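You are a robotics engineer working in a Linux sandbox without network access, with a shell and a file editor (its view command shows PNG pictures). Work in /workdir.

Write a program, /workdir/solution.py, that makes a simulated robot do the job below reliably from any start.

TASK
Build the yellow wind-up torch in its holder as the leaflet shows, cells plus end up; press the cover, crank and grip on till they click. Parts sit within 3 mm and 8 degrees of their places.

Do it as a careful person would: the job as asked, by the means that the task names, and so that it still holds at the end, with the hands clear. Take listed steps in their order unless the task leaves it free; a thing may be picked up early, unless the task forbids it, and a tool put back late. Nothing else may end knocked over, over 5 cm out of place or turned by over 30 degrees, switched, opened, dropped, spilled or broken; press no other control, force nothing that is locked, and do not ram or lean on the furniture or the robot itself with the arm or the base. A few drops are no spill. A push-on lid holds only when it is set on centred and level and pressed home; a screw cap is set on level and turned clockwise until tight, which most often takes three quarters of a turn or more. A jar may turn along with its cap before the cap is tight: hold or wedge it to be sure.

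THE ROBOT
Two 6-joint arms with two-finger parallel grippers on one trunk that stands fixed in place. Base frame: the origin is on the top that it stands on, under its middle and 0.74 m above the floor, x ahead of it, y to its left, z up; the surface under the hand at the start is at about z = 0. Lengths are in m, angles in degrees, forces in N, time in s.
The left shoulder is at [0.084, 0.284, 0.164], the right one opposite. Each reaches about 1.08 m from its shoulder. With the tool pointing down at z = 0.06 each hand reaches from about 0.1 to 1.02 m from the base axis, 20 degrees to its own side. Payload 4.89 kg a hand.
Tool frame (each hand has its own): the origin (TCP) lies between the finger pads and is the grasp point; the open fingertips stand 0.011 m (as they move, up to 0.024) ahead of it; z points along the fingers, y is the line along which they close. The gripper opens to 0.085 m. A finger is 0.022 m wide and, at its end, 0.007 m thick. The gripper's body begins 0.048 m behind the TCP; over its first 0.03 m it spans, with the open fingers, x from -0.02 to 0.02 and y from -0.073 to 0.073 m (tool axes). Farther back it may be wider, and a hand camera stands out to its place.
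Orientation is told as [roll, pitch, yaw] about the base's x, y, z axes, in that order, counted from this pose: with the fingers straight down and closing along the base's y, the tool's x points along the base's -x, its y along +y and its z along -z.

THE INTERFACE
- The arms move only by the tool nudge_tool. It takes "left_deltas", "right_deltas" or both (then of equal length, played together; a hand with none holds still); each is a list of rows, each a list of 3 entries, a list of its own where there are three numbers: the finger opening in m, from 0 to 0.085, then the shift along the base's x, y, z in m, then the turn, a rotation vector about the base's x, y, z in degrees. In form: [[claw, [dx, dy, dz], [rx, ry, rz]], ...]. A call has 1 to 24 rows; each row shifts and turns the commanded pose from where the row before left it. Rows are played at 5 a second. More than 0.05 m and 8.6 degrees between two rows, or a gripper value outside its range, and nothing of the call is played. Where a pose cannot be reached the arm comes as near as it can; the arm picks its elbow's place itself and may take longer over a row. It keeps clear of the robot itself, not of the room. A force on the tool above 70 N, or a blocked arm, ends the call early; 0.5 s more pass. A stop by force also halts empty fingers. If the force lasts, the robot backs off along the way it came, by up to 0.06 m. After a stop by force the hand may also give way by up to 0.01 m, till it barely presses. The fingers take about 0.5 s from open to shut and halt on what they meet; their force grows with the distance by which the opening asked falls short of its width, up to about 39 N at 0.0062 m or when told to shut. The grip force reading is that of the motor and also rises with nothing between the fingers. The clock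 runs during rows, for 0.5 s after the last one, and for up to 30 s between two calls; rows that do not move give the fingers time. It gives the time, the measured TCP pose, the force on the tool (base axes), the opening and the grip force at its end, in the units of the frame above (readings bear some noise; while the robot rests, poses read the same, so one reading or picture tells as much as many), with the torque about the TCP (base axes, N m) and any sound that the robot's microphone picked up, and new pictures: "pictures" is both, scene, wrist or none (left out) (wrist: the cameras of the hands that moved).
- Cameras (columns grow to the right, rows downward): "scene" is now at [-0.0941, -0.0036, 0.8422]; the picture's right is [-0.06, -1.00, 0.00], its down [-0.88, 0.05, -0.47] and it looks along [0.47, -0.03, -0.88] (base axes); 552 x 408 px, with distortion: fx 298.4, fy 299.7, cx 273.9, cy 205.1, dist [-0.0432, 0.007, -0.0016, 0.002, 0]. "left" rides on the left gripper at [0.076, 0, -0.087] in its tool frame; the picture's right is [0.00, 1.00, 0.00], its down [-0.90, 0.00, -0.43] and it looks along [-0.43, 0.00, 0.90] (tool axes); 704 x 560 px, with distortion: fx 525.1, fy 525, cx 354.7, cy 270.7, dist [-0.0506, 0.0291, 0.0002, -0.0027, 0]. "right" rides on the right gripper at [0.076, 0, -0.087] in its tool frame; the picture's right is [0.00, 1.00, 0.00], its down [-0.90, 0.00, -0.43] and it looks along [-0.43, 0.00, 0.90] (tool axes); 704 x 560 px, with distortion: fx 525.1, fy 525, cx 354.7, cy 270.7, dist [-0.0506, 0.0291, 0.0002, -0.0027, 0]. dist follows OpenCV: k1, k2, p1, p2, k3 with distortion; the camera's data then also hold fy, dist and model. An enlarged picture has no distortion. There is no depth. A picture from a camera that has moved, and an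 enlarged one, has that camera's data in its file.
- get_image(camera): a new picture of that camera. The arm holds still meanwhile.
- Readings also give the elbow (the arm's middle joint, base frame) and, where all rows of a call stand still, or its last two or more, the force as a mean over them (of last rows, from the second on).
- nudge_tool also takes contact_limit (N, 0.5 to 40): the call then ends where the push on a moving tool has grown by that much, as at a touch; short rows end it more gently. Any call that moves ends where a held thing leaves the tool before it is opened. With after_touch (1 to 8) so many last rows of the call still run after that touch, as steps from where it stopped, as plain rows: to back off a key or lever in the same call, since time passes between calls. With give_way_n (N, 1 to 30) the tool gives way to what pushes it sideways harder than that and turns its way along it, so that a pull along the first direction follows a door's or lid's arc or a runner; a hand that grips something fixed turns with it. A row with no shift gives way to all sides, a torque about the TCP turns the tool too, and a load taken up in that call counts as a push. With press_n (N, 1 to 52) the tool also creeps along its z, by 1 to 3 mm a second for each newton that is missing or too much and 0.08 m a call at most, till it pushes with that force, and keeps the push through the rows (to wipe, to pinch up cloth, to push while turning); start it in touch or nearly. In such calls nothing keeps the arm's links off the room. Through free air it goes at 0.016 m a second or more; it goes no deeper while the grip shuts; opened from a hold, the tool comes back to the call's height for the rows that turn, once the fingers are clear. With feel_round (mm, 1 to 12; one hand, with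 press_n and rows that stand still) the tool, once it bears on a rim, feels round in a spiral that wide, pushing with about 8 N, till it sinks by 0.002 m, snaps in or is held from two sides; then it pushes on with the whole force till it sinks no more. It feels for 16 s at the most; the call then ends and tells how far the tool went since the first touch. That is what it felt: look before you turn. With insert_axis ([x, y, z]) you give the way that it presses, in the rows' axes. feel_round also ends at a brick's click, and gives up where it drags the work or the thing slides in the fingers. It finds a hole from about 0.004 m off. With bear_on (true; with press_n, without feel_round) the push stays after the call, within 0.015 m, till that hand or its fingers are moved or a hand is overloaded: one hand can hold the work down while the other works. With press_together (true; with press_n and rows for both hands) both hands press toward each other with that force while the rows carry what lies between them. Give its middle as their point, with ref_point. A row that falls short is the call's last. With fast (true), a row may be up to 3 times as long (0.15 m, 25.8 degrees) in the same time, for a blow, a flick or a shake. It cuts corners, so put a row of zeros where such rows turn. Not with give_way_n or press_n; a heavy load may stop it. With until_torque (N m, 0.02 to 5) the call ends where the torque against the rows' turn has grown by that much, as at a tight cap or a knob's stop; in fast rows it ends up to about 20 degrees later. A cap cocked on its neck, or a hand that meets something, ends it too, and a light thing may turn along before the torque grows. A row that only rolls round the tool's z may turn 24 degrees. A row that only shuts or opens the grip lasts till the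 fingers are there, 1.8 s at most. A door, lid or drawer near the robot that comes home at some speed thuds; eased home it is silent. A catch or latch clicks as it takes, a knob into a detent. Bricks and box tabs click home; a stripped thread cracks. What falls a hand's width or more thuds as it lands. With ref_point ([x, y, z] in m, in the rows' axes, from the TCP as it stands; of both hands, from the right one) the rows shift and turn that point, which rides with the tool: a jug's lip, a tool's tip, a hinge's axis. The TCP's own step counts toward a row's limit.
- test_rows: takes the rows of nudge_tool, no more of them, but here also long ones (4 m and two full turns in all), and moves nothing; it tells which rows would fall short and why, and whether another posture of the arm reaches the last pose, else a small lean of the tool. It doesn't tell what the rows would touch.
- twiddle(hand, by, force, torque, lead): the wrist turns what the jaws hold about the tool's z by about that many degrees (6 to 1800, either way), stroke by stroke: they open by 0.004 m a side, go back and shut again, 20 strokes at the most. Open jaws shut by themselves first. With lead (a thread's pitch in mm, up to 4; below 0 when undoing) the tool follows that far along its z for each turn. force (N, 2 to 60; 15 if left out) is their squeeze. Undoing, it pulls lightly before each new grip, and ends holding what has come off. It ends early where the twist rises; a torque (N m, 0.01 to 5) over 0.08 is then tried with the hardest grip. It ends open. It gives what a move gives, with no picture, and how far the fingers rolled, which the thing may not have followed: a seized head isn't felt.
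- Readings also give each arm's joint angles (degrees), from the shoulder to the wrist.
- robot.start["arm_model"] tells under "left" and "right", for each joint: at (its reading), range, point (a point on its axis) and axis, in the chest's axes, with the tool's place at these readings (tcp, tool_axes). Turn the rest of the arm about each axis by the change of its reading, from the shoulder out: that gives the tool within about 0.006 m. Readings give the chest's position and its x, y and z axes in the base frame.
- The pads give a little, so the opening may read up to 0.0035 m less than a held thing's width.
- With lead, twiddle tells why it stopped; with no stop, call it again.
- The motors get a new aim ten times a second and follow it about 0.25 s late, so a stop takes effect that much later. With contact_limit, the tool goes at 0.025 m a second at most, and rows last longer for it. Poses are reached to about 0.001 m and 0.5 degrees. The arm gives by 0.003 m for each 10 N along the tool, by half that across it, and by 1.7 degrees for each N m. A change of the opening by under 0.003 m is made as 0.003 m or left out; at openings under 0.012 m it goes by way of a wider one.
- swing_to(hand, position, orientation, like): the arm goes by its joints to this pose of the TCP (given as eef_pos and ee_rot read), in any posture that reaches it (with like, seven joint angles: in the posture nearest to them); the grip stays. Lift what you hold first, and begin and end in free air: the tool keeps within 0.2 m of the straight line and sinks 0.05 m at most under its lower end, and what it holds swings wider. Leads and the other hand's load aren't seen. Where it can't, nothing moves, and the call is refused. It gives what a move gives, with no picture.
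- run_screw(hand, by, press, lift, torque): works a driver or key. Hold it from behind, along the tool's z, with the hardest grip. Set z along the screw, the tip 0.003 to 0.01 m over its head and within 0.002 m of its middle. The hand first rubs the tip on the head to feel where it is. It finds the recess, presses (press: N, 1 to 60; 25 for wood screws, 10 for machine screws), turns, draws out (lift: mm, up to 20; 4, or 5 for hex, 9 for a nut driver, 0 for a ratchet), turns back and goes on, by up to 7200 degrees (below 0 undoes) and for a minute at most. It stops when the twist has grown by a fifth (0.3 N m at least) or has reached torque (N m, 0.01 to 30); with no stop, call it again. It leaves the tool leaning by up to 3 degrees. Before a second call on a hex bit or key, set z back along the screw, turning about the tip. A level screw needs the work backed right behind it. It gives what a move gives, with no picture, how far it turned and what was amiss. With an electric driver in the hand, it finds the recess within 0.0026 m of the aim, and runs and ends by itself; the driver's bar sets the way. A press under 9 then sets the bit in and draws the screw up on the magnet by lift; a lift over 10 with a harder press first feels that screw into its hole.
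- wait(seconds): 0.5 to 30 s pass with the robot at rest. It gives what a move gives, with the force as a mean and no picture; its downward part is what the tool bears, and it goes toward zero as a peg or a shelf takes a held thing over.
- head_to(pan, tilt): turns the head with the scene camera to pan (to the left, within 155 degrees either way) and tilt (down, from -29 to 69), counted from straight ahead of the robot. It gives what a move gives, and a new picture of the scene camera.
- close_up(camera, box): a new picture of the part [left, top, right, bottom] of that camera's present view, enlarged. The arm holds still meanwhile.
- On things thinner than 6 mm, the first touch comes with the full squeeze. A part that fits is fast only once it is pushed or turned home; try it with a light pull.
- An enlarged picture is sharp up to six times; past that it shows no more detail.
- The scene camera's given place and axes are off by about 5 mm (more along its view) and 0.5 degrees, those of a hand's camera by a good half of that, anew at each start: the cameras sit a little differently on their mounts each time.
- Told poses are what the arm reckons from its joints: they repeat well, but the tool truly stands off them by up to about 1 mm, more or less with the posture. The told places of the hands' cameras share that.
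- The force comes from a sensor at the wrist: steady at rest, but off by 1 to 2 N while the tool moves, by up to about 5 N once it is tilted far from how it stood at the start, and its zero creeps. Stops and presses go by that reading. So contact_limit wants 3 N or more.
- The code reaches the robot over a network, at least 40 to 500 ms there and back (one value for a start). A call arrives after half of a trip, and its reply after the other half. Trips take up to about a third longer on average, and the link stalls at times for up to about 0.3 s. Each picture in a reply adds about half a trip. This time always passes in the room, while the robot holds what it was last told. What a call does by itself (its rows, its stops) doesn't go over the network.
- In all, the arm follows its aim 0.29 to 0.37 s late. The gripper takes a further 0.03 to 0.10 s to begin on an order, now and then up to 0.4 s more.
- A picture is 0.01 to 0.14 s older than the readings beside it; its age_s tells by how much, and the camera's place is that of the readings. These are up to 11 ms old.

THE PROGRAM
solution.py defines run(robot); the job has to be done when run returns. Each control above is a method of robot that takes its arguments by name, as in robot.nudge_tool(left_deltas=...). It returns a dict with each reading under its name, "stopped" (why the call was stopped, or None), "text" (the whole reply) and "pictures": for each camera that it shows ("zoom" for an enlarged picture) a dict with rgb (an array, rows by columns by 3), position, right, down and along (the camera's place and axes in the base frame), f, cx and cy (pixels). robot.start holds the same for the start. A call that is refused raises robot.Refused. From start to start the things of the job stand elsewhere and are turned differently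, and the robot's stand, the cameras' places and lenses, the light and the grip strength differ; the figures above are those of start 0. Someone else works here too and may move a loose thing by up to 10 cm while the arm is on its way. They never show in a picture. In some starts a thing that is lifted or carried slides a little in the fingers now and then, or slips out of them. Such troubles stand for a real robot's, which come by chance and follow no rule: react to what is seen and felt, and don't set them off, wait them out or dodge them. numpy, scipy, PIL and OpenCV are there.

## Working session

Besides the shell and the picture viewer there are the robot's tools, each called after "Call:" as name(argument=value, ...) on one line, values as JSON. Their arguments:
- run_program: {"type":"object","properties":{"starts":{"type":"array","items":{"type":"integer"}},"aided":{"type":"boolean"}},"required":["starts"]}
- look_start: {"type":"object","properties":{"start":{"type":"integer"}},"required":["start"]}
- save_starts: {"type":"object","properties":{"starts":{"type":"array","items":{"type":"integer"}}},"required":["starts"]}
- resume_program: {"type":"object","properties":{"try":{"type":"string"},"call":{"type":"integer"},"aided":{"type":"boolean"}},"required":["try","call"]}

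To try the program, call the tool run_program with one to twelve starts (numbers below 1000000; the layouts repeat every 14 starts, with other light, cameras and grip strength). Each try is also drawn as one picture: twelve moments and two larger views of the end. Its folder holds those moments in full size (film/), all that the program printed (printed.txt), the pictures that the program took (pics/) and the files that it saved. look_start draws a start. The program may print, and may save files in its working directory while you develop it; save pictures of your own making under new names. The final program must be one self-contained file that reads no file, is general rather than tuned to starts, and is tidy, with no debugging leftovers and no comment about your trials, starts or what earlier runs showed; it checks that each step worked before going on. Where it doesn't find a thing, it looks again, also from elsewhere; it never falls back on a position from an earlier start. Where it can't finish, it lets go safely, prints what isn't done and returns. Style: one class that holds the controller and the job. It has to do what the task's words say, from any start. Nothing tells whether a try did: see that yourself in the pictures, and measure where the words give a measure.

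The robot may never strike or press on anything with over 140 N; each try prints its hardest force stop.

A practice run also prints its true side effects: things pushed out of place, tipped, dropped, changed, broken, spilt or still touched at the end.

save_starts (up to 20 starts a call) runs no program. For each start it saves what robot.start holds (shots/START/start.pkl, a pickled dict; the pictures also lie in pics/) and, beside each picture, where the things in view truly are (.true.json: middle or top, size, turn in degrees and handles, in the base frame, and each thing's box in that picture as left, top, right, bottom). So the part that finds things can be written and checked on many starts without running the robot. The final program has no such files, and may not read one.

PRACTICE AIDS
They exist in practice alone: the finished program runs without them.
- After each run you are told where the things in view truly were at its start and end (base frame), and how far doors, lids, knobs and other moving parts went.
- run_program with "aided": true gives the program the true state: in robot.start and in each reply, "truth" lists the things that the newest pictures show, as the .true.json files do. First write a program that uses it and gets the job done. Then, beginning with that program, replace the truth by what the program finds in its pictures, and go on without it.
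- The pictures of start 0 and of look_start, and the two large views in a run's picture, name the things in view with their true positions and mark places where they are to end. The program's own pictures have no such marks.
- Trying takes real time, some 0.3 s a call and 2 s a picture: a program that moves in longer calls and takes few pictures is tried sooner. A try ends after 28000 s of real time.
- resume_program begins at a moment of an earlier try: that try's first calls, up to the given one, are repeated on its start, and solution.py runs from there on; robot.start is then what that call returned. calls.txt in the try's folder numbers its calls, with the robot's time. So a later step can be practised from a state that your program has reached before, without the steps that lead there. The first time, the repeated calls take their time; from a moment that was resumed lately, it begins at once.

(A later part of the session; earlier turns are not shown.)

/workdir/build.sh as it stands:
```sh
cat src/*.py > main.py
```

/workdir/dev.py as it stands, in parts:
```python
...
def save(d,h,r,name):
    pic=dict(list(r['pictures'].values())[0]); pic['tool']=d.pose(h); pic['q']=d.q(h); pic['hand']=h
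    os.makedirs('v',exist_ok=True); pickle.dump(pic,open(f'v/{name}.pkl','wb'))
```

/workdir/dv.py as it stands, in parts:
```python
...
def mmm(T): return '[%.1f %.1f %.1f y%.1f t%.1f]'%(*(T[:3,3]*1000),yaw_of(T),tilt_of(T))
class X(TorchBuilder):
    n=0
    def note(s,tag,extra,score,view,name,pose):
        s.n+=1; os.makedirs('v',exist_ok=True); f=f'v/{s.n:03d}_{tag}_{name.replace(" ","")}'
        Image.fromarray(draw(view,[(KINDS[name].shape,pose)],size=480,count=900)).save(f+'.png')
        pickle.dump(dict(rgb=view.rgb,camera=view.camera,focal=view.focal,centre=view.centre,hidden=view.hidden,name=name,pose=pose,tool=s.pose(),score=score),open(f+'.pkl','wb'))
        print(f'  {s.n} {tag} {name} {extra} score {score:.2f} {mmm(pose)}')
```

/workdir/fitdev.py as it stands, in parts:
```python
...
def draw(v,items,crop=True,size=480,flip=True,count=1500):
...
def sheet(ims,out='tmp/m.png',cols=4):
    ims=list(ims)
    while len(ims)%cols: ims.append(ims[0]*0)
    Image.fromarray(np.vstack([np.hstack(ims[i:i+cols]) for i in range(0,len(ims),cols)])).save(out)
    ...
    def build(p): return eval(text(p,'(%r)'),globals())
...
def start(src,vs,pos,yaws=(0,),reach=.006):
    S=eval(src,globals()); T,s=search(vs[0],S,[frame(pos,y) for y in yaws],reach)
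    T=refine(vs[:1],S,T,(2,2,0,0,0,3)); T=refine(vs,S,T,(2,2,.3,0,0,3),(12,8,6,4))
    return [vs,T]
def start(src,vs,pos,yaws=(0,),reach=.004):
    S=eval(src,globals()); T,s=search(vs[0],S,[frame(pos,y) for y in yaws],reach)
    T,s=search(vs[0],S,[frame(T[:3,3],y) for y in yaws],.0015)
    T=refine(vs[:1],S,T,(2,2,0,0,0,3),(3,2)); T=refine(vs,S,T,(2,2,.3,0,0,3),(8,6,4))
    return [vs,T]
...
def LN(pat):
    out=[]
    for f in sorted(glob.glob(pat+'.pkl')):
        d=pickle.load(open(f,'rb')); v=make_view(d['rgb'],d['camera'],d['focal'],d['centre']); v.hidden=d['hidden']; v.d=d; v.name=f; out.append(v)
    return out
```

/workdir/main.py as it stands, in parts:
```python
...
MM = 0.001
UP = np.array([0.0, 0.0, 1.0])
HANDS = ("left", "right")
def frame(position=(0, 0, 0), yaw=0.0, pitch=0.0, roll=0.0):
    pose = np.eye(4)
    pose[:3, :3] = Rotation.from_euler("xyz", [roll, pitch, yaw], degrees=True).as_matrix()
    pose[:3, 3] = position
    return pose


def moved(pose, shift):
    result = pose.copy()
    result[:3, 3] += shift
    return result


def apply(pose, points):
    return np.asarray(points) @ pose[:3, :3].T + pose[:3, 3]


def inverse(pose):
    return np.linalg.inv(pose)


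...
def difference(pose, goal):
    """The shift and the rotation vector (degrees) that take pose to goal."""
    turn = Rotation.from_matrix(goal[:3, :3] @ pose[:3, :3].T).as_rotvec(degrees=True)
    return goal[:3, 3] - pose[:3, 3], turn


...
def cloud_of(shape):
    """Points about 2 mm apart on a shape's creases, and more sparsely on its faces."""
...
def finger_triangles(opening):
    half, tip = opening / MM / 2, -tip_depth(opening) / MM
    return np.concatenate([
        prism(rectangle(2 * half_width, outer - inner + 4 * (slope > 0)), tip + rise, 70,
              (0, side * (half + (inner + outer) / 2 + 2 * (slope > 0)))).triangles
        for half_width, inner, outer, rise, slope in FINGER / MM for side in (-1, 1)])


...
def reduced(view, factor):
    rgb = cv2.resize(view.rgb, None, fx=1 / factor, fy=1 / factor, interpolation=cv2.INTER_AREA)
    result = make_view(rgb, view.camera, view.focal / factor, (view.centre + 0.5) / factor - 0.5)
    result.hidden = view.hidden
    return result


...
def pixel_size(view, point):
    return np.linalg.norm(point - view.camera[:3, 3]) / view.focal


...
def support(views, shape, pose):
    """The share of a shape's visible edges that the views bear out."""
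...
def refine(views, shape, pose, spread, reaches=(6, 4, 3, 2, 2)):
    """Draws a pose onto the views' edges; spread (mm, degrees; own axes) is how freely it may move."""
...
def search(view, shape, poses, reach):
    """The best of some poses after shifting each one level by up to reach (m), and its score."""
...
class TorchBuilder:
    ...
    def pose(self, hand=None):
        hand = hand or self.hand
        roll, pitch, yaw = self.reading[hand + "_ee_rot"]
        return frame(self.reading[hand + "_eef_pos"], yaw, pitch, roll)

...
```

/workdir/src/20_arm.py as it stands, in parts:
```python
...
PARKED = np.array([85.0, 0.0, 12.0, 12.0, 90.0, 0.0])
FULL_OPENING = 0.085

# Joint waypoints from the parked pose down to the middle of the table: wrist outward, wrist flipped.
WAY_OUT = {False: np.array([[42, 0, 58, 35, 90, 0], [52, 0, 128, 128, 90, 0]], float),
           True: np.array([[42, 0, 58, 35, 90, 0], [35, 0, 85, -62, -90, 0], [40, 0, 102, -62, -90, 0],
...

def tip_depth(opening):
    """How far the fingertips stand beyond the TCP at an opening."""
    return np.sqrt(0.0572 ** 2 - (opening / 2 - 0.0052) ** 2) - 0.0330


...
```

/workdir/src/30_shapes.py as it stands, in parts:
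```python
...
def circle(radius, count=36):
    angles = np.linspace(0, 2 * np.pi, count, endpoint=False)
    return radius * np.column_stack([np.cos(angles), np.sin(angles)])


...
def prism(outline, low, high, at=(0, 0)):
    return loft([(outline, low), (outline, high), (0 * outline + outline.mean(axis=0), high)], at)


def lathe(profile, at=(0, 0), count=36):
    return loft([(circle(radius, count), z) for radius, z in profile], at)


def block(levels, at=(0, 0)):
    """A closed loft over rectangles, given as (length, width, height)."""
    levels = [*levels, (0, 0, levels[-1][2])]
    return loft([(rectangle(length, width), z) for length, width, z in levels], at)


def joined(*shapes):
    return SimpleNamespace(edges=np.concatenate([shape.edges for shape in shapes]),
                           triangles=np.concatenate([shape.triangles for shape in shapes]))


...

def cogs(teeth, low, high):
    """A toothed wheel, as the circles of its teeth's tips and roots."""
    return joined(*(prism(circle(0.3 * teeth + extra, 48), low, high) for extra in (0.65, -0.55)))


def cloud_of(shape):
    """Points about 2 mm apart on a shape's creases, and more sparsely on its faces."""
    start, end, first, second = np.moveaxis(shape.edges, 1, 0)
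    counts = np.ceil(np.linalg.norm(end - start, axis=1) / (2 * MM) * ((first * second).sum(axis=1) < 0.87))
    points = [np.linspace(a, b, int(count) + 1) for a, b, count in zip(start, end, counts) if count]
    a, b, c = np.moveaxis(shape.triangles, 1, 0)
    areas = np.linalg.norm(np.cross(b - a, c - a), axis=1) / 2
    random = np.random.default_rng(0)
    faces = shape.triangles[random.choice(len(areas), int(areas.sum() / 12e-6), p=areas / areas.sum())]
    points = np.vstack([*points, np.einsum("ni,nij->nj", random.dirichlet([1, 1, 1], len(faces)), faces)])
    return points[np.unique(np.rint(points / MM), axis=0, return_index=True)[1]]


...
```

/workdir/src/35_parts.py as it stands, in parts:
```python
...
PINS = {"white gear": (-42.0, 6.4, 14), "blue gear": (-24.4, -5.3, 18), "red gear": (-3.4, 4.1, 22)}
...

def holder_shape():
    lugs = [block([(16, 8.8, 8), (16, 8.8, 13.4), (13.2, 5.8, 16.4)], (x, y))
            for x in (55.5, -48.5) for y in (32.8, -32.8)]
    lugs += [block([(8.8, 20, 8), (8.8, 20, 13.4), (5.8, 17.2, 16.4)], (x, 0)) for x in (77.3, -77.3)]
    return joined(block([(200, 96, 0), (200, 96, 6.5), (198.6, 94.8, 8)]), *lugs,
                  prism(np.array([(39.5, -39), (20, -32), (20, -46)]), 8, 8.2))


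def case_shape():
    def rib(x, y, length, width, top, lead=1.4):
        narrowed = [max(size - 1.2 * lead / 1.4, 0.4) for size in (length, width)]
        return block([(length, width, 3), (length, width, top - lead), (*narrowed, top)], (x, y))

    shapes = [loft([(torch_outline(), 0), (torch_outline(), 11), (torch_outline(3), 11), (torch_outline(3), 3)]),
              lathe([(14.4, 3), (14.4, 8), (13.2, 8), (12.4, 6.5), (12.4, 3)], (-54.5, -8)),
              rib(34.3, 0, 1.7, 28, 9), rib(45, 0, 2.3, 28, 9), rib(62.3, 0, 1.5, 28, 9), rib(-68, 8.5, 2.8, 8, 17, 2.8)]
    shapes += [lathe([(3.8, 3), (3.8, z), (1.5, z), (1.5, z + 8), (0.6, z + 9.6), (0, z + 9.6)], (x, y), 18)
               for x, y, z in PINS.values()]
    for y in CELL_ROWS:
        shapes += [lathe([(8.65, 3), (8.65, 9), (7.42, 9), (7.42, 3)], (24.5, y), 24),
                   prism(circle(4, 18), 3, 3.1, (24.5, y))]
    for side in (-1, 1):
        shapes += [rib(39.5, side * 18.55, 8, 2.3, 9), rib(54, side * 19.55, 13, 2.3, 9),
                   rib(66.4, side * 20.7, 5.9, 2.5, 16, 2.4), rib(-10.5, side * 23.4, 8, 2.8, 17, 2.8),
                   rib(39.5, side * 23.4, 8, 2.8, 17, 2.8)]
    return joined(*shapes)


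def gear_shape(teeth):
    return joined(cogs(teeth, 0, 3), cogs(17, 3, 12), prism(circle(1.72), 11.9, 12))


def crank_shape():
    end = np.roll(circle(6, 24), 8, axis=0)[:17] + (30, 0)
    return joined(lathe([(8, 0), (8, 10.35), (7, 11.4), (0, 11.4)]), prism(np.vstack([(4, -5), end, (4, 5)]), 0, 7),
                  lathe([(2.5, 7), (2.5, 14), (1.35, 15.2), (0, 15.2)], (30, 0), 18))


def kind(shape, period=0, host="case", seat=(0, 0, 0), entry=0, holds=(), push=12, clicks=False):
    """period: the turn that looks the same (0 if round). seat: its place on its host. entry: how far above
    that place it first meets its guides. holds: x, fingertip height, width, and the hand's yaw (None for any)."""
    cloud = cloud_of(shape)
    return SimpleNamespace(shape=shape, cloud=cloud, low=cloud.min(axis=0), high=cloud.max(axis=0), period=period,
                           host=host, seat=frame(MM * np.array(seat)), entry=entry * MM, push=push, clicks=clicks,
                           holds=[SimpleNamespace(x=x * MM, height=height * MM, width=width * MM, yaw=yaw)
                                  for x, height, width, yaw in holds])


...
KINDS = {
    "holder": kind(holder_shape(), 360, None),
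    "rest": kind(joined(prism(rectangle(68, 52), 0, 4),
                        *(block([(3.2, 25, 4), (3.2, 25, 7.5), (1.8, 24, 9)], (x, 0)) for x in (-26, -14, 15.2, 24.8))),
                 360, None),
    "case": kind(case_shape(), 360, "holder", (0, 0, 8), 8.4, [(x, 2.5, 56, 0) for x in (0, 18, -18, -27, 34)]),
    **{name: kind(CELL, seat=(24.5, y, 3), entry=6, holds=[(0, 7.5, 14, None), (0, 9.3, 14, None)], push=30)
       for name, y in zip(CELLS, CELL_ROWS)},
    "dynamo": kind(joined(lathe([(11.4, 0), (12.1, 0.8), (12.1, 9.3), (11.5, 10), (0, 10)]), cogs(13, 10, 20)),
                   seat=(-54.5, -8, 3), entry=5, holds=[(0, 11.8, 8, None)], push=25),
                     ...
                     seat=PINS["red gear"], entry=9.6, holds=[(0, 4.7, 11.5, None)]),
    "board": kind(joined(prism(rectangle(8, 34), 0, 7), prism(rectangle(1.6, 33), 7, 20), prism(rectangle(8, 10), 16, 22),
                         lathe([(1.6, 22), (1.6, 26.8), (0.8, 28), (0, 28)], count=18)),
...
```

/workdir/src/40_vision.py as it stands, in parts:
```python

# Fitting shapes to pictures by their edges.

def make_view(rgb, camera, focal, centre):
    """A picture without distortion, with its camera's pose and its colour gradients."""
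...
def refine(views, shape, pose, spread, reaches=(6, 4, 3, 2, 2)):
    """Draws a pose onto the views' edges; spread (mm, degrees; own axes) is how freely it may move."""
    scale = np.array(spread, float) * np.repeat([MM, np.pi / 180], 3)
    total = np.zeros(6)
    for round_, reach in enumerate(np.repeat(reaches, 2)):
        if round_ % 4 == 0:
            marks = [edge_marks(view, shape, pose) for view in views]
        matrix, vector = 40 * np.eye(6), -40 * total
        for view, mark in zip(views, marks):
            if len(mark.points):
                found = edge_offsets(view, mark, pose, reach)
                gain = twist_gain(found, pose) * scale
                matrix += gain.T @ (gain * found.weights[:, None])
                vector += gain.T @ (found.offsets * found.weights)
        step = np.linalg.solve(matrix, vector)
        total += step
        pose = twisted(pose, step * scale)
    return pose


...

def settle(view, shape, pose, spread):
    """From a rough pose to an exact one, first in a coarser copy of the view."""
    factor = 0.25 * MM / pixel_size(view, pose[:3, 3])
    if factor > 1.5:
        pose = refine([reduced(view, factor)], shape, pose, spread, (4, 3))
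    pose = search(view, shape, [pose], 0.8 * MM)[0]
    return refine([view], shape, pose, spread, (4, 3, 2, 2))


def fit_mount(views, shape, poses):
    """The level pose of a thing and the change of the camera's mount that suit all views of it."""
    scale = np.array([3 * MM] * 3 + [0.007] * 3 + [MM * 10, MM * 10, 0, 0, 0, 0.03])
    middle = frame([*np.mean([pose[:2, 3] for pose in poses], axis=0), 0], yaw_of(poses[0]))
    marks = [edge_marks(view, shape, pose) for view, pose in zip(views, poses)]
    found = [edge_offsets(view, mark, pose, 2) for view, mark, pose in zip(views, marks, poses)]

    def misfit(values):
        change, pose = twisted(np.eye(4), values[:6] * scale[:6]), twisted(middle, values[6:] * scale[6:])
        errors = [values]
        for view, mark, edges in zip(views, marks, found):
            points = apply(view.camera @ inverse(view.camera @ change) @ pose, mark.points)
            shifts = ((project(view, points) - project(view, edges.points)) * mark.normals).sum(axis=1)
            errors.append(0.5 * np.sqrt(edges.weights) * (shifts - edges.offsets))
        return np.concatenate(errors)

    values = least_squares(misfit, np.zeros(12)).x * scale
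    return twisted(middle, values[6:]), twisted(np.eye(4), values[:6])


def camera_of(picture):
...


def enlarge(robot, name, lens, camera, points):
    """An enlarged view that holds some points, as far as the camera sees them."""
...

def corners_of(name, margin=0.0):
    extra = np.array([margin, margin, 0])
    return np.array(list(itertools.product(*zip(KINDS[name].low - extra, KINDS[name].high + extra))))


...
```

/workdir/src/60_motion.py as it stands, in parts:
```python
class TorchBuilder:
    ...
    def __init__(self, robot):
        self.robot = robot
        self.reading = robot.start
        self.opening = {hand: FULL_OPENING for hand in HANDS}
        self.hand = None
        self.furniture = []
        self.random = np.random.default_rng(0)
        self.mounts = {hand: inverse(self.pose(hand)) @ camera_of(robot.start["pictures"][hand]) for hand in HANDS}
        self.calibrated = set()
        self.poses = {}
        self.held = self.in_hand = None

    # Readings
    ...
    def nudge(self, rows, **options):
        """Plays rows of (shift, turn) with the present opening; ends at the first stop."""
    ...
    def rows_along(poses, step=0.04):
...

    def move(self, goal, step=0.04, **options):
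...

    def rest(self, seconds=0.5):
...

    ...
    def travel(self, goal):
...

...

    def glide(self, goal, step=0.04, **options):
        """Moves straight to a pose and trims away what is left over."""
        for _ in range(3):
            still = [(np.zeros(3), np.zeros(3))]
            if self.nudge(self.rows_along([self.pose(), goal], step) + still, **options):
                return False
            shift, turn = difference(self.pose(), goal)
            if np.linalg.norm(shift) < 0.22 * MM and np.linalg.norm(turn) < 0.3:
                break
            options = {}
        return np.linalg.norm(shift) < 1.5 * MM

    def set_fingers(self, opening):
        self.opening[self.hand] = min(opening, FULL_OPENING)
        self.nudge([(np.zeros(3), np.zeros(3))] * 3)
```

View /workdir/tmp/m.png

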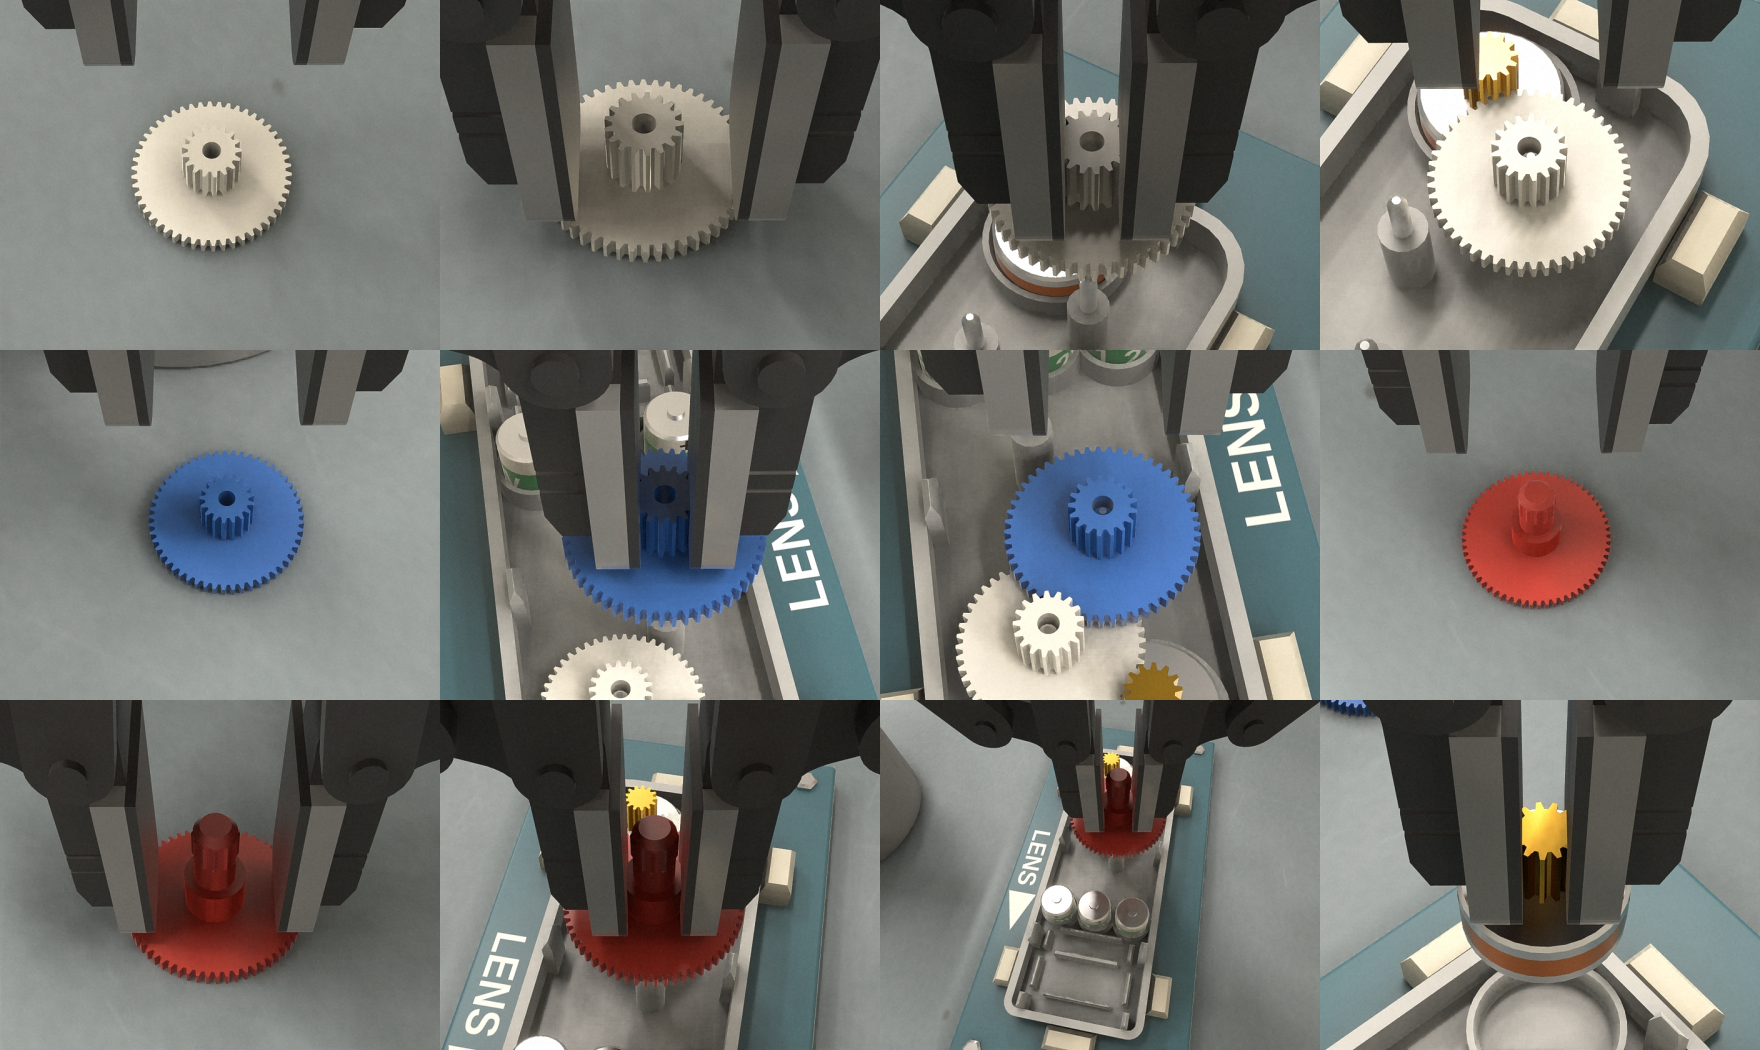

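```bash
cd /workdir; python - <<'EOF'
import re
p='src/30_shapes.py'; s=open(p).read()
old=s[s.index('def cogs('):s.index('def cloud_of')]
new='''def cogs(teeth, low, high, smooth=False):
    """A toothed wheel or, if smooth, the disc that it looks like from afar."""
    if smooth:
        return prism(circle(0.3 * teeth + 0.2), low, high)
    angles = 2 * np.pi / teeth * (np.arange(teeth)[:, None] + (-0.34, -0.14, 0.14, 0.34)).ravel()
    radii = 0.3 * teeth + np.tile((-0.55, 0.65, 0.65, -0.55), teeth)
    return prism(radii[:, None] * np.column_stack([np.cos(angles), np.sin(angles)]), low, high)


def without_edges(shape):
    return SimpleNamespace(edges=shape.edges[:0], triangles=shape.triangles)


'''
open(p,'w').write(s.replace(old,new))
p='src/35_parts.py'; s=open(p).read()
old=s[s.index('def holder_shape'):s.index('def case_shape')]
new='''def holder_shape():
    lugs = [block([(16, 8.7, 8), (16, 8.7, 13.3), (13.3, 5.8, 16.2)], (x, y))
            for x in (55.85, -48.1) for y in (32.7, -32.7)]
    lugs += [block([(8.8, 20.1, 8), (8.8, 20.1, 13.3), (5.8, 17.2, 16.2)], (x, 0)) for x in (79.6, -74.8)]
    return joined(block([(200, 96, 0), (200, 96, 6.5), (198.6, 94.8, 8)]), *lugs,
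                  prism(np.array([(39.8, -39), (20.2, -32), (20.2, -46)]), 8, 8.2))


'''
s=s.replace(old,new)
old=s[s.index('def gear_shape'):s.index('def crank_shape')]
new='''def gear_shape(teeth, smooth=False):
    pinion = prism(circle(5.2), 3, 12)
    return joined(cogs(teeth, 0, 3, smooth), pinion if smooth else without_edges(pinion), prism(circle(1.72), 11.9, 12.01))


def red_gear_shape(teeth, smooth=False):
    return joined(cogs(teeth, 0, 3, smooth), lathe([(6, 3), (6, 11), (4, 11), (4, 23.6), (2.85, 25.5), (0, 25.5)]))


def dynamo_shape(teeth, smooth=False):
    return joined(lathe([(11.4, 0), (12.1, 0.8), (12.1, 9.3), (11.5, 10), (0, 10)]), cogs(teeth, 10, 20, smooth))


'''
s=s.replace(old,new)
open(p,'w').write(s)
EOF
cat > tmp/g1.py <<'EOF'
import sys; sys.path.insert(0,'/workdir')
from dv import *
SH={'white gear':(gear_shape,50),'blue gear':(gear_shape,53),'red gear':(red_gear_shape,59),'dynamo':(dynamo_shape,13)}
def at(view,pose,size):
    f=size*MM/pixel_size(view,pose[:3,3]); return reduced(view,f) if f>1.2 else view
ims=[]
for n in ['026','027','028','030','031','032','033','035','036','037','038','040','041','042','043']:
    v=LN(f'runs/010_start9/v/{n}*')[0]; name=v.d['name']; fn,t=SH[name]; S=fn(t); R=fn(t,True)
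    t0=time.time()
    P=frame(v.d['pose'][:3,3]+(0.004,-0.003,0))
    P,s1=search(at(v,P,.55),R,[P],.012)
    P1=P
    P,s2=search(at(v,P,.2),S,[P@frame(yaw=360/t*k/6) for k in range(6)],.0015)
    P=refine([v],S,P,(1,1,.3,.3,.3,2),(4,3,2,2))
    Pf=refine([v],S,P,(2,2,2,3,3,2),(4,3,2,2))
    print(n,name,'%.2f %.2f %.2f'%(s1,s2,support([at(v,P,.2)],S,P)),mmm(P1),mmm(P),'old',mmm(v.d['pose']),'free',mmm(Pf),'hand',np.round((inverse(v.d['tool'])@P)[:3,3]*1000,1),'%.1fs'%(time.time()-t0))
    ims.append(draw(v,[(S,P)],size=350,count=700))
sheet(ims,cols=5)
EOF
sed -i 's/"dynamo": kind(joined(lathe(\[(11.4, 0), (12.1, 0.8), (12.1, 9.3), (11.5, 10), (0, 10)\]), cogs(13, 10, 20)),/"dynamo": kind(dynamo_shape(13),/' src/35_parts.py; sh build.sh; OMP_NUM_THREADS=1 python tmp/g1.py
```

```text
026 dynamo 0.64 0.54 0.68 [241.6 99.9 -0.0 y0.0 t0.0] [241.4 100.1 0.0 y14.0 t0.0] old [241.4 100.1 -0.0 y-50.0 t0.0] free [241.4 99.9 0.2 y14.3 t0.4] hand [  0.9   0.9 -86.5] 0.4s
027 dynamo 0.48 0.55 0.73 [241.4 100.8 0.0 y0.0 t0.0] [241.6 100.8 0.0 y14.1 t0.0] old [241.6 100.8 0.0 y-50.0 t0.0] free [241.4 100.5 0.6 y14.5 t0.4] hand [  1.2  -0.6 -36.4] 0.2s
028 dynamo 0.33 0.53 0.65 [153.9 42.8 51.6 y0.0 t0.0] [155.0 42.4 51.6 y13.8 t0.0] old [154.9 42.4 51.6 y30.6 t0.7] free [155.1 42.3 51.8 y13.6 t0.2] hand [  1.   -0.1 -36.3] 0.3s
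030 dynamo 0.50 0.58 0.68 [157.0 41.2 11.6 y0.0 t0.0] [157.3 41.3 11.6 y13.5 t0.0] old [157.4 41.3 11.6 y30.4 t0.2] free [157.4 41.2 11.7 y13.2 t0.5] hand [  0.9  -1.3 -79.2] 0.3s
031 white gear 0.54 0.42 0.75 [226.1 220.9 -0.0 y0.0 t0.0] [226.0 221.2 0.0 y1.5 t0.0] old [225.9 218.3 -0.0 y-95.0 t0.0] free [225.8 221.0 0.7 y1.5 t0.2] hand [ -0.7  -0.1 -78.8] 0.1s
032 white gear 0.32 0.41 0.72 [226.3 222.1 0.0 y0.0 t0.0] [226.3 221.8 0.0 y1.5 t0.0] old [226.5 221.8 0.0 y-95.0 t0.0] free [226.1 221.4 0.7 y1.5 t0.1] hand [  3.9   1.6 -29.8] 0.1s
033 white gear 0.26 0.38 0.56 [169.7 33.3 52.0 y0.0 t0.0] [169.4 33.2 52.0 y0.3 t0.0] old [169.3 33.4 52.0 y-39.0 t0.1] free [169.5 33.0 52.5 y0.4 t0.1] hand [  3.9  -0.  -29.8] 0.3s
035 white gear 0.28 0.40 0.65 [170.3 29.4 22.9 y0.0 t0.0] [170.9 28.8 22.9 y0.9 t0.0] old [170.9 28.8 22.9 y-39.6 t0.1] free [170.9 28.8 22.9 y0.9 t0.4] hand [  3.9   1.1 -72.6] 0.3s
036 blue gear 0.58 0.41 0.63 [47.9 77.1 0.0 y0.0 t0.0] [48.1 76.9 0.1 y1.3 t0.0] old [48.1 76.8 0.0 y-69.0 t0.0] free [48.4 77.3 1.1 y1.4 t0.1] hand [  0.4  -0.7 -78.6] 0.3s
037 blue gear 0.43 0.40 0.59 [47.9 76.9 0.1 y0.0 t0.0] [47.6 76.3 0.1 y1.4 t0.0] old [47.6 76.2 0.1 y-69.0 t0.0] free [48.0 76.7 0.8 y1.4 t0.2] hand [  0.8   1.2 -29.1] 0.3s
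038 blue gear 0.16 0.30 0.46 [160.4 10.5 52.7 y0.0 t0.0] [159.6 10.8 52.7 y4.3 t0.0] old [159.5 10.5 52.7 y-39.8 t0.3] free [159.7 11.3 53.6 y4.2 t0.2] hand [  0.6   0.  -29.1] 0.3s
040 blue gear 0.25 0.38 0.63 [159.2 12.4 27.0 y0.0 t0.0] [159.1 12.5 27.0 y6.0 t0.0] old [159.1 12.4 27.0 y-38.8 t0.1] free [159.2 12.9 27.8 y6.0 t0.2] hand [  0.1   0.1 -71.5] 0.3s
041 red gear 0.56 0.32 0.46 [20.3 244.7 0.0 y0.0 t0.0] [20.1 244.9 0.0 y3.1 t0.0] old [20.0 244.8 0.0 y-92.0 t0.0] free [20.0 244.9 0.2 y3.3 t0.5] hand [ -0.1  -0.8 -79.6] 0.2s
042 red gear 0.44 0.35 0.47 [20.4 245.3 0.0 y0.0 t0.0] [20.6 245.4 0.0 y2.1 t0.0] old [20.4 245.1 0.0 y-92.0 t0.0] free [20.5 245.3 0.2 y2.2 t0.2] hand [  1.4   0.1 -29. ] 0.2s
043 red gear 0.32 0.32 0.41 [169.3 -7.9 52.4 y0.0 t0.0] [169.1 -7.9 52.5 y1.8 t0.0] old [169.2 -6.6 52.4 y-49.3 t0.8] free [169.1 -8.1 52.8 y1.8 t0.2] hand [  1.   -0.  -28.9] 0.5s
```

View /workdir/tmp/m.png

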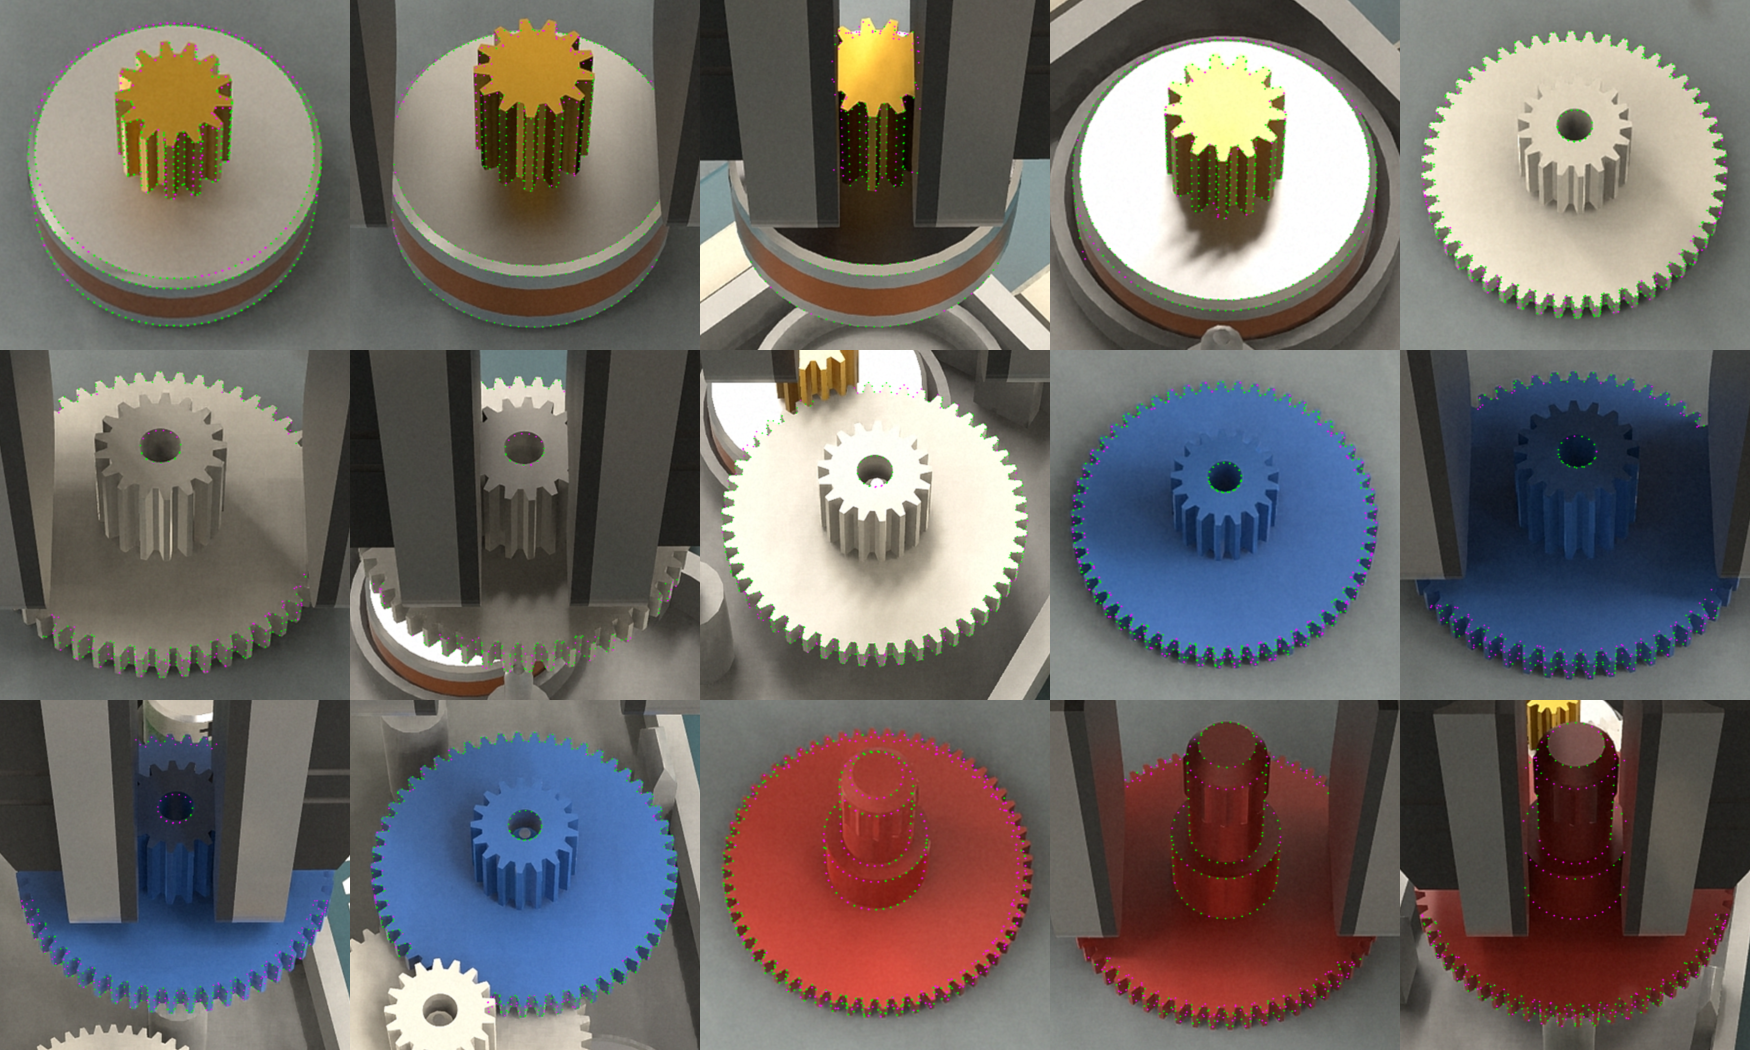

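```bash
cd /workdir; cat > tmp/g2.py <<'EOF'
import sys; sys.path.insert(0,'/workdir')
from dv import *
def at(view,pose,size):
    f=size*MM/pixel_size(view,pose[:3,3]); return reduced(view,f) if f>1.2 else view
def wheel(teeth,r,h=3,a=.34,b=.14,lo=-.55,hi=.65):
    angles = 2 * np.pi / teeth * (np.arange(teeth)[:, None] + (-a, -b, b, a)).ravel()
    radii = r + np.tile((lo,hi,hi,lo), teeth)
    return prism(radii[:, None] * np.column_stack([np.cos(angles), np.sin(angles)]), 0, h)
for n,rng,r0 in [('041',range(56,63),17.7),('042',range(56,63),17.7),('036',range(51,56),15.9),('031',range(48,53),15)]:
    v=LN(f'runs/010_start9/v/{n}*')[0]; o=[]
    for t in rng:
        best=(0,0)
        for r in r0+np.array([-.3,-.15,0,.15,.3]):
            S=joined(wheel(t,r),without_edges(prism(circle(5),3,25 if r0>17 else 12)))
            P=frame(v.d['pose'][:3,3]+((0,.003,0) if n=='031' else 0))
            P,s2=search(at(v,P,.2),S,[P@frame(yaw=360/t*k/6) for k in range(6)],.0015)
            P=refine([v],S,P,(1,1,.3,.3,.3,2),(4,3,2,2))
            best=max(best,(round(support([v],S,P),2),round(r,2)))
        o.append(f'{t}:{best[0]}@{best[1]}')
    print(n,*o)
EOF
OMP_NUM_THREADS=1 python tmp/g2.py
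```

```text
041 56:0.38@18.0 57:0.34@17.4 58:0.41@17.55 59:0.44@17.85 60:0.69@18.0 61:0.4@18.0 62:0.34@18.0
042 56:0.32@17.4 57:0.53@17.4 58:0.5@17.7 59:0.53@17.85 60:0.59@18.0 61:0.37@18.0 62:0.28@18.0
036 51:0.35@16.2 52:0.42@15.9 53:0.7@16.05 54:0.43@16.2 55:0.34@16.05
031 48:0.38@14.7 49:0.49@14.85 50:0.78@15.15 51:0.46@15.3 52:0.33@15.15
```

```bash
cd /workdir
python - <<'EOF'
p='src/35_parts.py'; s=open(p).read()
old=s[s.index('def kind('):s.index('CELL = ')]
new='''def kind(shape, period=0, host="case", seat=(0, 0, 0), entry=0, holds=(), push=12, clicks=False, teeth=0):
    """period: the turn that looks the same (0 if round). seat: its place on its host. entry: how far above
    that place it first meets its guides. holds: x, fingertip height, width, and the hand's yaw (None for any).
    push: the force that takes it home. With teeth, shape is a function of their number."""
    shape, rough = (shape(teeth), shape(teeth, True)) if teeth else (shape, shape)
    cloud = cloud_of(rough)
    return SimpleNamespace(shape=shape, rough=rough, cloud=cloud, low=cloud.min(axis=0), high=cloud.max(axis=0),
                           period=period, teeth=teeth, host=host, seat=frame(MM * np.array(seat)), entry=entry * MM,
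                           push=push, clicks=clicks,
                           holds=[SimpleNamespace(x=x * MM, height=height * MM, width=width * MM, yaw=yaw)
                                  for x, height, width, yaw in holds])


'''
s=s.replace(old,new)
old=s[s.index('    "dynamo": kind('):s.index('    "board": kind(')]
new='''    "dynamo": kind(dynamo_shape, seat=(-54.5, -8, 3), entry=5, holds=[(0, 11.8, 8, None)], push=25, teeth=13),
    "white gear": kind(gear_shape, seat=PINS["white gear"], entry=9.6, holds=[(0, 5, 10, None)], teeth=50),
    "blue gear": kind(gear_shape, seat=PINS["blue gear"], entry=9.6, holds=[(0, 5, 10, None)], teeth=53),
    "red gear": kind(red_gear_shape, seat=PINS["red gear"], entry=9.6, holds=[(0, 4.7, 12, None)], teeth=60),
'''
s=s.replace(old,new).replace('"holder", (0, 0, 8), 8.4','"holder", (2.45, 0, 8), 8.4')
open(p,'w').write(s)

p='src/40_vision.py'; s=open(p).read()
old=s[s.index('def settle('):s.index('def fit_mount')]
new='''def coarsened(view, pose, size):
    """The view with pixels that span about size (mm) at a pose."""
    factor = size * MM / pixel_size(view, pose[:3, 3])
    return reduced(view, factor) if factor > 1.2 else view


def turned(pose, yaws):
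    return [pose @ frame(yaw=yaw) for yaw in yaws]


def corners_of(name, margin=0.0):
    extra = np.array([margin, margin, 0])
    return np.array(list(itertools.product(*zip(KINDS[name].low - extra, KINDS[name].high + extra))))


def turns_of(name, limit, spacing=1.5 * MM):
    """Yaws within a limit, so close together that the thing's ends move by about the spacing."""
    if not KINDS[name].period:
        return [0.0]
    step = np.degrees(spacing / np.abs(corners_of(name)[:, :2]).max())
    return step * np.arange(-round(limit / step), round(limit / step) + 1)


def settle(view, name, pose, spread):
    """From a pose that is right to a millimetre or so to the exact one, and how well that fits."""
    entry, medium = KINDS[name], coarsened(view, pose, 0.22)
    spread = np.array(spread) * (1, 1, 1, 1, 1, bool(entry.period or entry.teeth))
    phases = np.arange(-3, 3) * 60 / entry.teeth if entry.teeth else [0]
    pose = search(medium, entry.shape, turned(pose, phases), 1.5 * MM)[0]
    pose = refine([medium], entry.shape, pose, spread, (3,) if entry.teeth else (5, 4, 3))
    pose = search(view, entry.shape, [pose], 0.5 * MM)[0]
    pose = refine([view], entry.shape, pose, spread, (4, 3, 2, 2))
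    return pose, support([medium], entry.shape, pose)


def match(view, name, pose, reach, turn, spread):
    """Finds a thing within reach (m) and turn (degrees) of a pose; gives its pose and how well that fits."""
    pose = search(coarsened(view, pose, 0.5), KINDS[name].rough, turned(pose, turns_of(name, turn)), reach)[0]
    return settle(view, name, pose, spread)


'''
s=s.replace(old,new)
s=s[:s.rindex('\n\ndef corners_of')]+'\n\n'
open(p,'w').write(s)

p='src/60_motion.py'; s=open(p).read()
old=s[s.index('\n    def glide('):]
new='''    def glide(self, goal, step=0.04, **options):
        """Moves straight to a pose and trims what is left over; tells whether it got there."""
        if self.nudge(self.rows_along([self.pose(), goal], step) + [STILL], **options):
            return False
        for _ in range(2):
            shift, turn = difference(self.pose(), goal)
            if np.linalg.norm(shift) > 4 * MM or np.linalg.norm(turn) > 3:
                return False
            shift, turn = on_grid(shift, SHIFT_GRID), on_grid(turn, TURN_GRID)
            if not shift.any() and not turn.any():
                break
            if self.nudge([(shift, turn), STILL], **options):
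                return False
        return True

    def aim(self, goal, point):
        """Leans the hand by a hair, so that a point of it comes to lie plumb with where a pose would have it."""
        (x, y, _), lever = apply(goal, point) - apply(self.pose(), point), -(self.pose()[:3, :3] @ point)[2]
        turn = np.clip(on_grid(np.degrees([y / lever, -x / lever, 0]), TURN_GRID), -1, 1)
        if turn.any():
            self.nudge([(np.zeros(3), turn), STILL])

    def lower(self, depth, limit, step=MM):
        """Goes straight down by up to depth, till the push has grown by limit; tells whether it met something."""
        return bool(self.nudge([(-step * UP, np.zeros(3))] * max(1, round(depth / step)) + [STILL], contact_limit=limit))

    def rise(self, height, step=0.02):
        return self.move(moved(self.pose(), height * UP), step)

    def set_fingers(self, opening):
        self.opening[self.hand] = min(opening, FULL_OPENING)
        self.nudge([STILL] * 3)

'''
s=s.replace('\n'+old,'\n'+new) if '\n'+old in s else s.replace(old,'\n'+new)
open(p,'w').write(s)
p='src/20_arm.py'; s=open(p).read()
s=s.replace('FULL_OPENING = 0.085\n','''FULL_OPENING = 0.085
SHIFT_GRID, TURN_GRID = MM, 0.5
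STILL = (np.zeros(3), np.zeros(3))
''').replace('def tip_depth','''def on_grid(values, grid):
    """The motors' aims come in whole steps; a step is taken only where it clearly helps."""
    return grid * np.sign(values) * np.floor(np.abs(values) / grid + 0.42)


def tip_depth''',1)
open(p,'w').write(s)
EOF
cat > src/70_seeing.py <<'EOF'
    # Seeing with the hands' cameras

    def look(self, points, ignore=()):
        """A close-up of some points by the working hand's camera; other known things may hide parts of it."""
        camera = self.pose() @ self.mounts[self.hand]
        view = enlarge(self.robot, self.hand, self.lenses[self.hand], camera, points)
        view.hidden = [apply(self.pose(), finger_triangles(self.width()))]
        for name in self.poses:
            pose = self.pose_of(name)
            if name not in ignore and np.linalg.norm(pose[:2, 3] - np.mean(points, axis=0)[:2]) < 0.16:
                view.hidden.append(apply(pose, KINDS[name].rough.triangles))
        return view

    def pose_of(self, name):
        return self.pose() @ self.in_hand if name == self.held else self.poses[name]

    def locate(self, name, reach, turn=0.0, spread=LEVEL):
        """Looks for a thing within reach (m) and turn (degrees) of where it is thought to be."""
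        pose = self.pose_of(name)
        view = self.look(apply(pose, corners_of(name, reach + 2 * MM)), [name])
        pose, score = match(view, name, pose, reach, turn, spread)
        self.note(view, name, pose, score)
        return pose, score, view

    def calibrate(self):
        """Finds how the working hand's camera sits on its mount, from views of the holder all round."""
        views, fits = [], []
        for yaw, height in ((0, 0.11), (90, 0.13), (150, 0.12), (-150, 0.12), (-90, 0.13), (180, 0.1)):
            if self.travel(frame(self.poses["holder"][:3, 3] + (0, 0, height), yaw) @ frame((-0.025, 0, 0))):
                self.rest()
                pose, score, view = self.locate("holder", 0.016, 2, (4, 4, 4, 0.5, 0.5, 2))
                if score > 0.3:
                    views.append(view)
                    fits.append(pose)
        if len(views) < 3:
            raise RuntimeError(f"the {self.hand} hand's camera does not see the holder")
        holder, change = fit_mount(views, KINDS["holder"].shape, fits)
        self.say("mount", change, "holder", holder)
        self.mounts[self.hand] = self.mounts[self.hand] @ change
        self.calibrated.add(self.hand)
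        self.shift_assembly("holder", holder)

    def shift_assembly(self, name, pose):
        """Takes a new sighting of the holder, or of a part in it, as one of all that is built so far."""
        change = pose @ inverse(self.poses[name])
        for member in ["holder", *self.built]:
            self.poses[member] = change @ self.poses[member]

EOF
python - <<'EOF'
p='src/60_motion.py'; s=open(p).read()
s=s.replace('''        self.mounts = {hand: inverse(self.pose(hand)) @ camera_of(robot.start["pictures"][hand]) for hand in HANDS}
''','''        self.lenses = robot.start["pictures"]
        self.mounts = {hand: inverse(self.pose(hand)) @ camera_of(self.lenses[hand]) for hand in HANDS}
''').replace("        self.poses = {}\n","        self.poses = {}\n        self.built = []\n")
open(p,'w').write(s)
p='src/40_vision.py'; s=open(p).read()
s=s.replace('''by their edges.

''','''by their edges. A spread tells how freely a pose may move in its own axes
# (mm, then degrees).

LEVEL, FREE = (2, 2, 0.05, 0.02, 0.02, 2), (3, 3, 3, 5, 5, 3)


''',1).replace('"""Draws a pose onto the views\' edges; spread (mm, degrees; own axes) is how freely it may move."""','"""Draws a pose onto the views\' edges."""')
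open(p,'w').write(s)
s=open('dv.py').read()
s=s[:s.index('class X')]+'''class X(TorchBuilder):
    n=0
    def __init__(s,robot,K=None):
        if not robot.start['pictures']:
            st=robot.start; robot.start=pickle.load(open(f'/workdir/shots/{K}/start.pkl','rb')); super().__init__(robot); robot.start=s.reading=st
        else: super().__init__(robot)
    def note(s,view,name,pose,score):
        import inspect; tag=inspect.stack()[2].function
        s.n+=1; os.makedirs('v',exist_ok=True); f=f'v/{s.n:03d}_{tag}_{name.replace(" ","")}'
        Image.fromarray(draw(view,[(KINDS[name].shape,pose)],size=480,count=900)).save(f+'.jpg',quality=88)
        pickle.dump(dict(png=cv2.imencode('.png',view.rgb)[1],camera=view.camera,focal=view.focal,centre=view.centre,hidden=[np.float32(h) for h in view.hidden],name=name,pose=pose,tool=s.pose() if s.hand else None,score=score),open(f+'.pkl','wb'))
        s.say(f'  {s.n} {tag} {name} score {score:.2f}',pose)
    def say(s,*a):
        t=' '.join(mmm(x) if isinstance(x,np.ndarray) and x.shape==(4,4) else str(np.round(x,2)) if isinstance(x,(np.ndarray,float)) else str(x) for x in a)
        open('log.txt','a').write(f'{s.reading["clock"]:.0f} {t}\\n')
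    def keep(s,tag):
        d={k:v for k,v in s.__dict__.items() if k not in('robot','reading','lenses')}; d['clock']=s.reading['clock']
        pickle.dump(d,open(f'state_{tag.replace(" ","")}.pkl','wb'))
    def load(s,f): s.__dict__.update(pickle.load(open(f,'rb')))
'''
open('dv.py','w').write(s)
s=open('fitdev.py').read()
s=s.replace("v=make_view(d['rgb'],","v=make_view(d['rgb'] if 'rgb' in d else cv2.imdecode(d['png'],1),")
open('fitdev.py','w').write(s)
EOF
sh build.sh; python -c "
from dv import *
for n in ['007','008','009','010','011','013','014','031','033','038','043','044']:
    v=LN(f'runs/010_start9/v/{n}*')[0]; t=time.time(); p,s=match(v,v.d['name'],moved(v.d['pose'],(.002,.001,0)),.008,4,LEVEL); print(n,v.d['name'],mmm(p),mmm(v.d['pose']),'%.2f %.2f %.1fs'%(s,v.d['score'],time.time()-t))
"; tail -32 src/60_motion.py | head -8; df -h /workdir | tail -1; du -sh runs
```

```text
007 case [299.4 208.3 0.0 y-92.6 t0.0] [299.3 208.3 0.0 y-92.9 t0.0] 0.58 0.57 0.6s
008 case [299.3 208.8 0.1 y-93.0 t0.0] [299.2 208.8 0.1 y-92.9 t0.0] 0.44 0.44 0.4s
009 case [165.2 -8.3 28.3 y-89.3 t0.3] [165.3 -8.5 28.3 y-89.4 t0.3] 0.42 0.42 0.4s
010 case [164.7 -12.3 8.4 y-89.4 t0.1] [164.8 -12.2 8.4 y-89.3 t0.1] 0.61 0.61 0.4s
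011 cell 1 [322.8 26.1 0.0 y-104.0 t0.0] [322.8 26.1 0.0 y-104.0 t0.0] 0.70 0.70 0.3s
013 cell 1 [182.5 -34.9 51.1 y0.9 t0.1] [182.5 -34.9 51.1 y0.9 t0.1] 0.63 0.63 0.4s
014 case [164.3 -12.4 8.5 y-89.4 t0.1] [164.3 -12.4 8.4 y-89.3 t0.1] 0.66 0.66 0.5s
031 white gear [226.0 221.3 0.0 y-92.1 t0.0] [225.9 218.3 -0.0 y-95.0 t0.0] 0.73 0.23 0.3s
033 white gear [169.3 33.2 52.0 y-42.8 t0.1] [169.3 33.4 52.0 y-39.0 t0.1] 0.57 0.37 0.4s
038 blue gear [159.6 10.7 52.7 y-43.2 t0.3] [159.5 10.5 52.7 y-39.8 t0.3] 0.42 0.20 0.4s
043 red gear [168.9 -7.4 52.4 y-47.5 t0.8] [169.2 -6.6 52.4 y-49.3 t0.8] 0.46 0.26 0.6s
044 case [164.8 -12.8 8.8 y-89.5 t0.1] [164.6 -12.8 8.8 y-89.2 t0.1] 0.64 0.61 0.5s
        """Moves straight to a pose and trims what is left over; tells whether it got there."""
        if self.nudge(self.rows_along([self.pose(), goal], step) + [STILL], **options):
            return False
        for _ in range(2):
            shift, turn = difference(self.pose(), goal)
            if np.linalg.norm(shift) > 4 * MM or np.linalg.norm(turn) > 3:
                return False
            shift, turn = on_grid(shift, SHIFT_GRID), on_grid(turn, TURN_GRID)
/dev/vda        252G  1.8G   80G   3% /
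385M	runs
```

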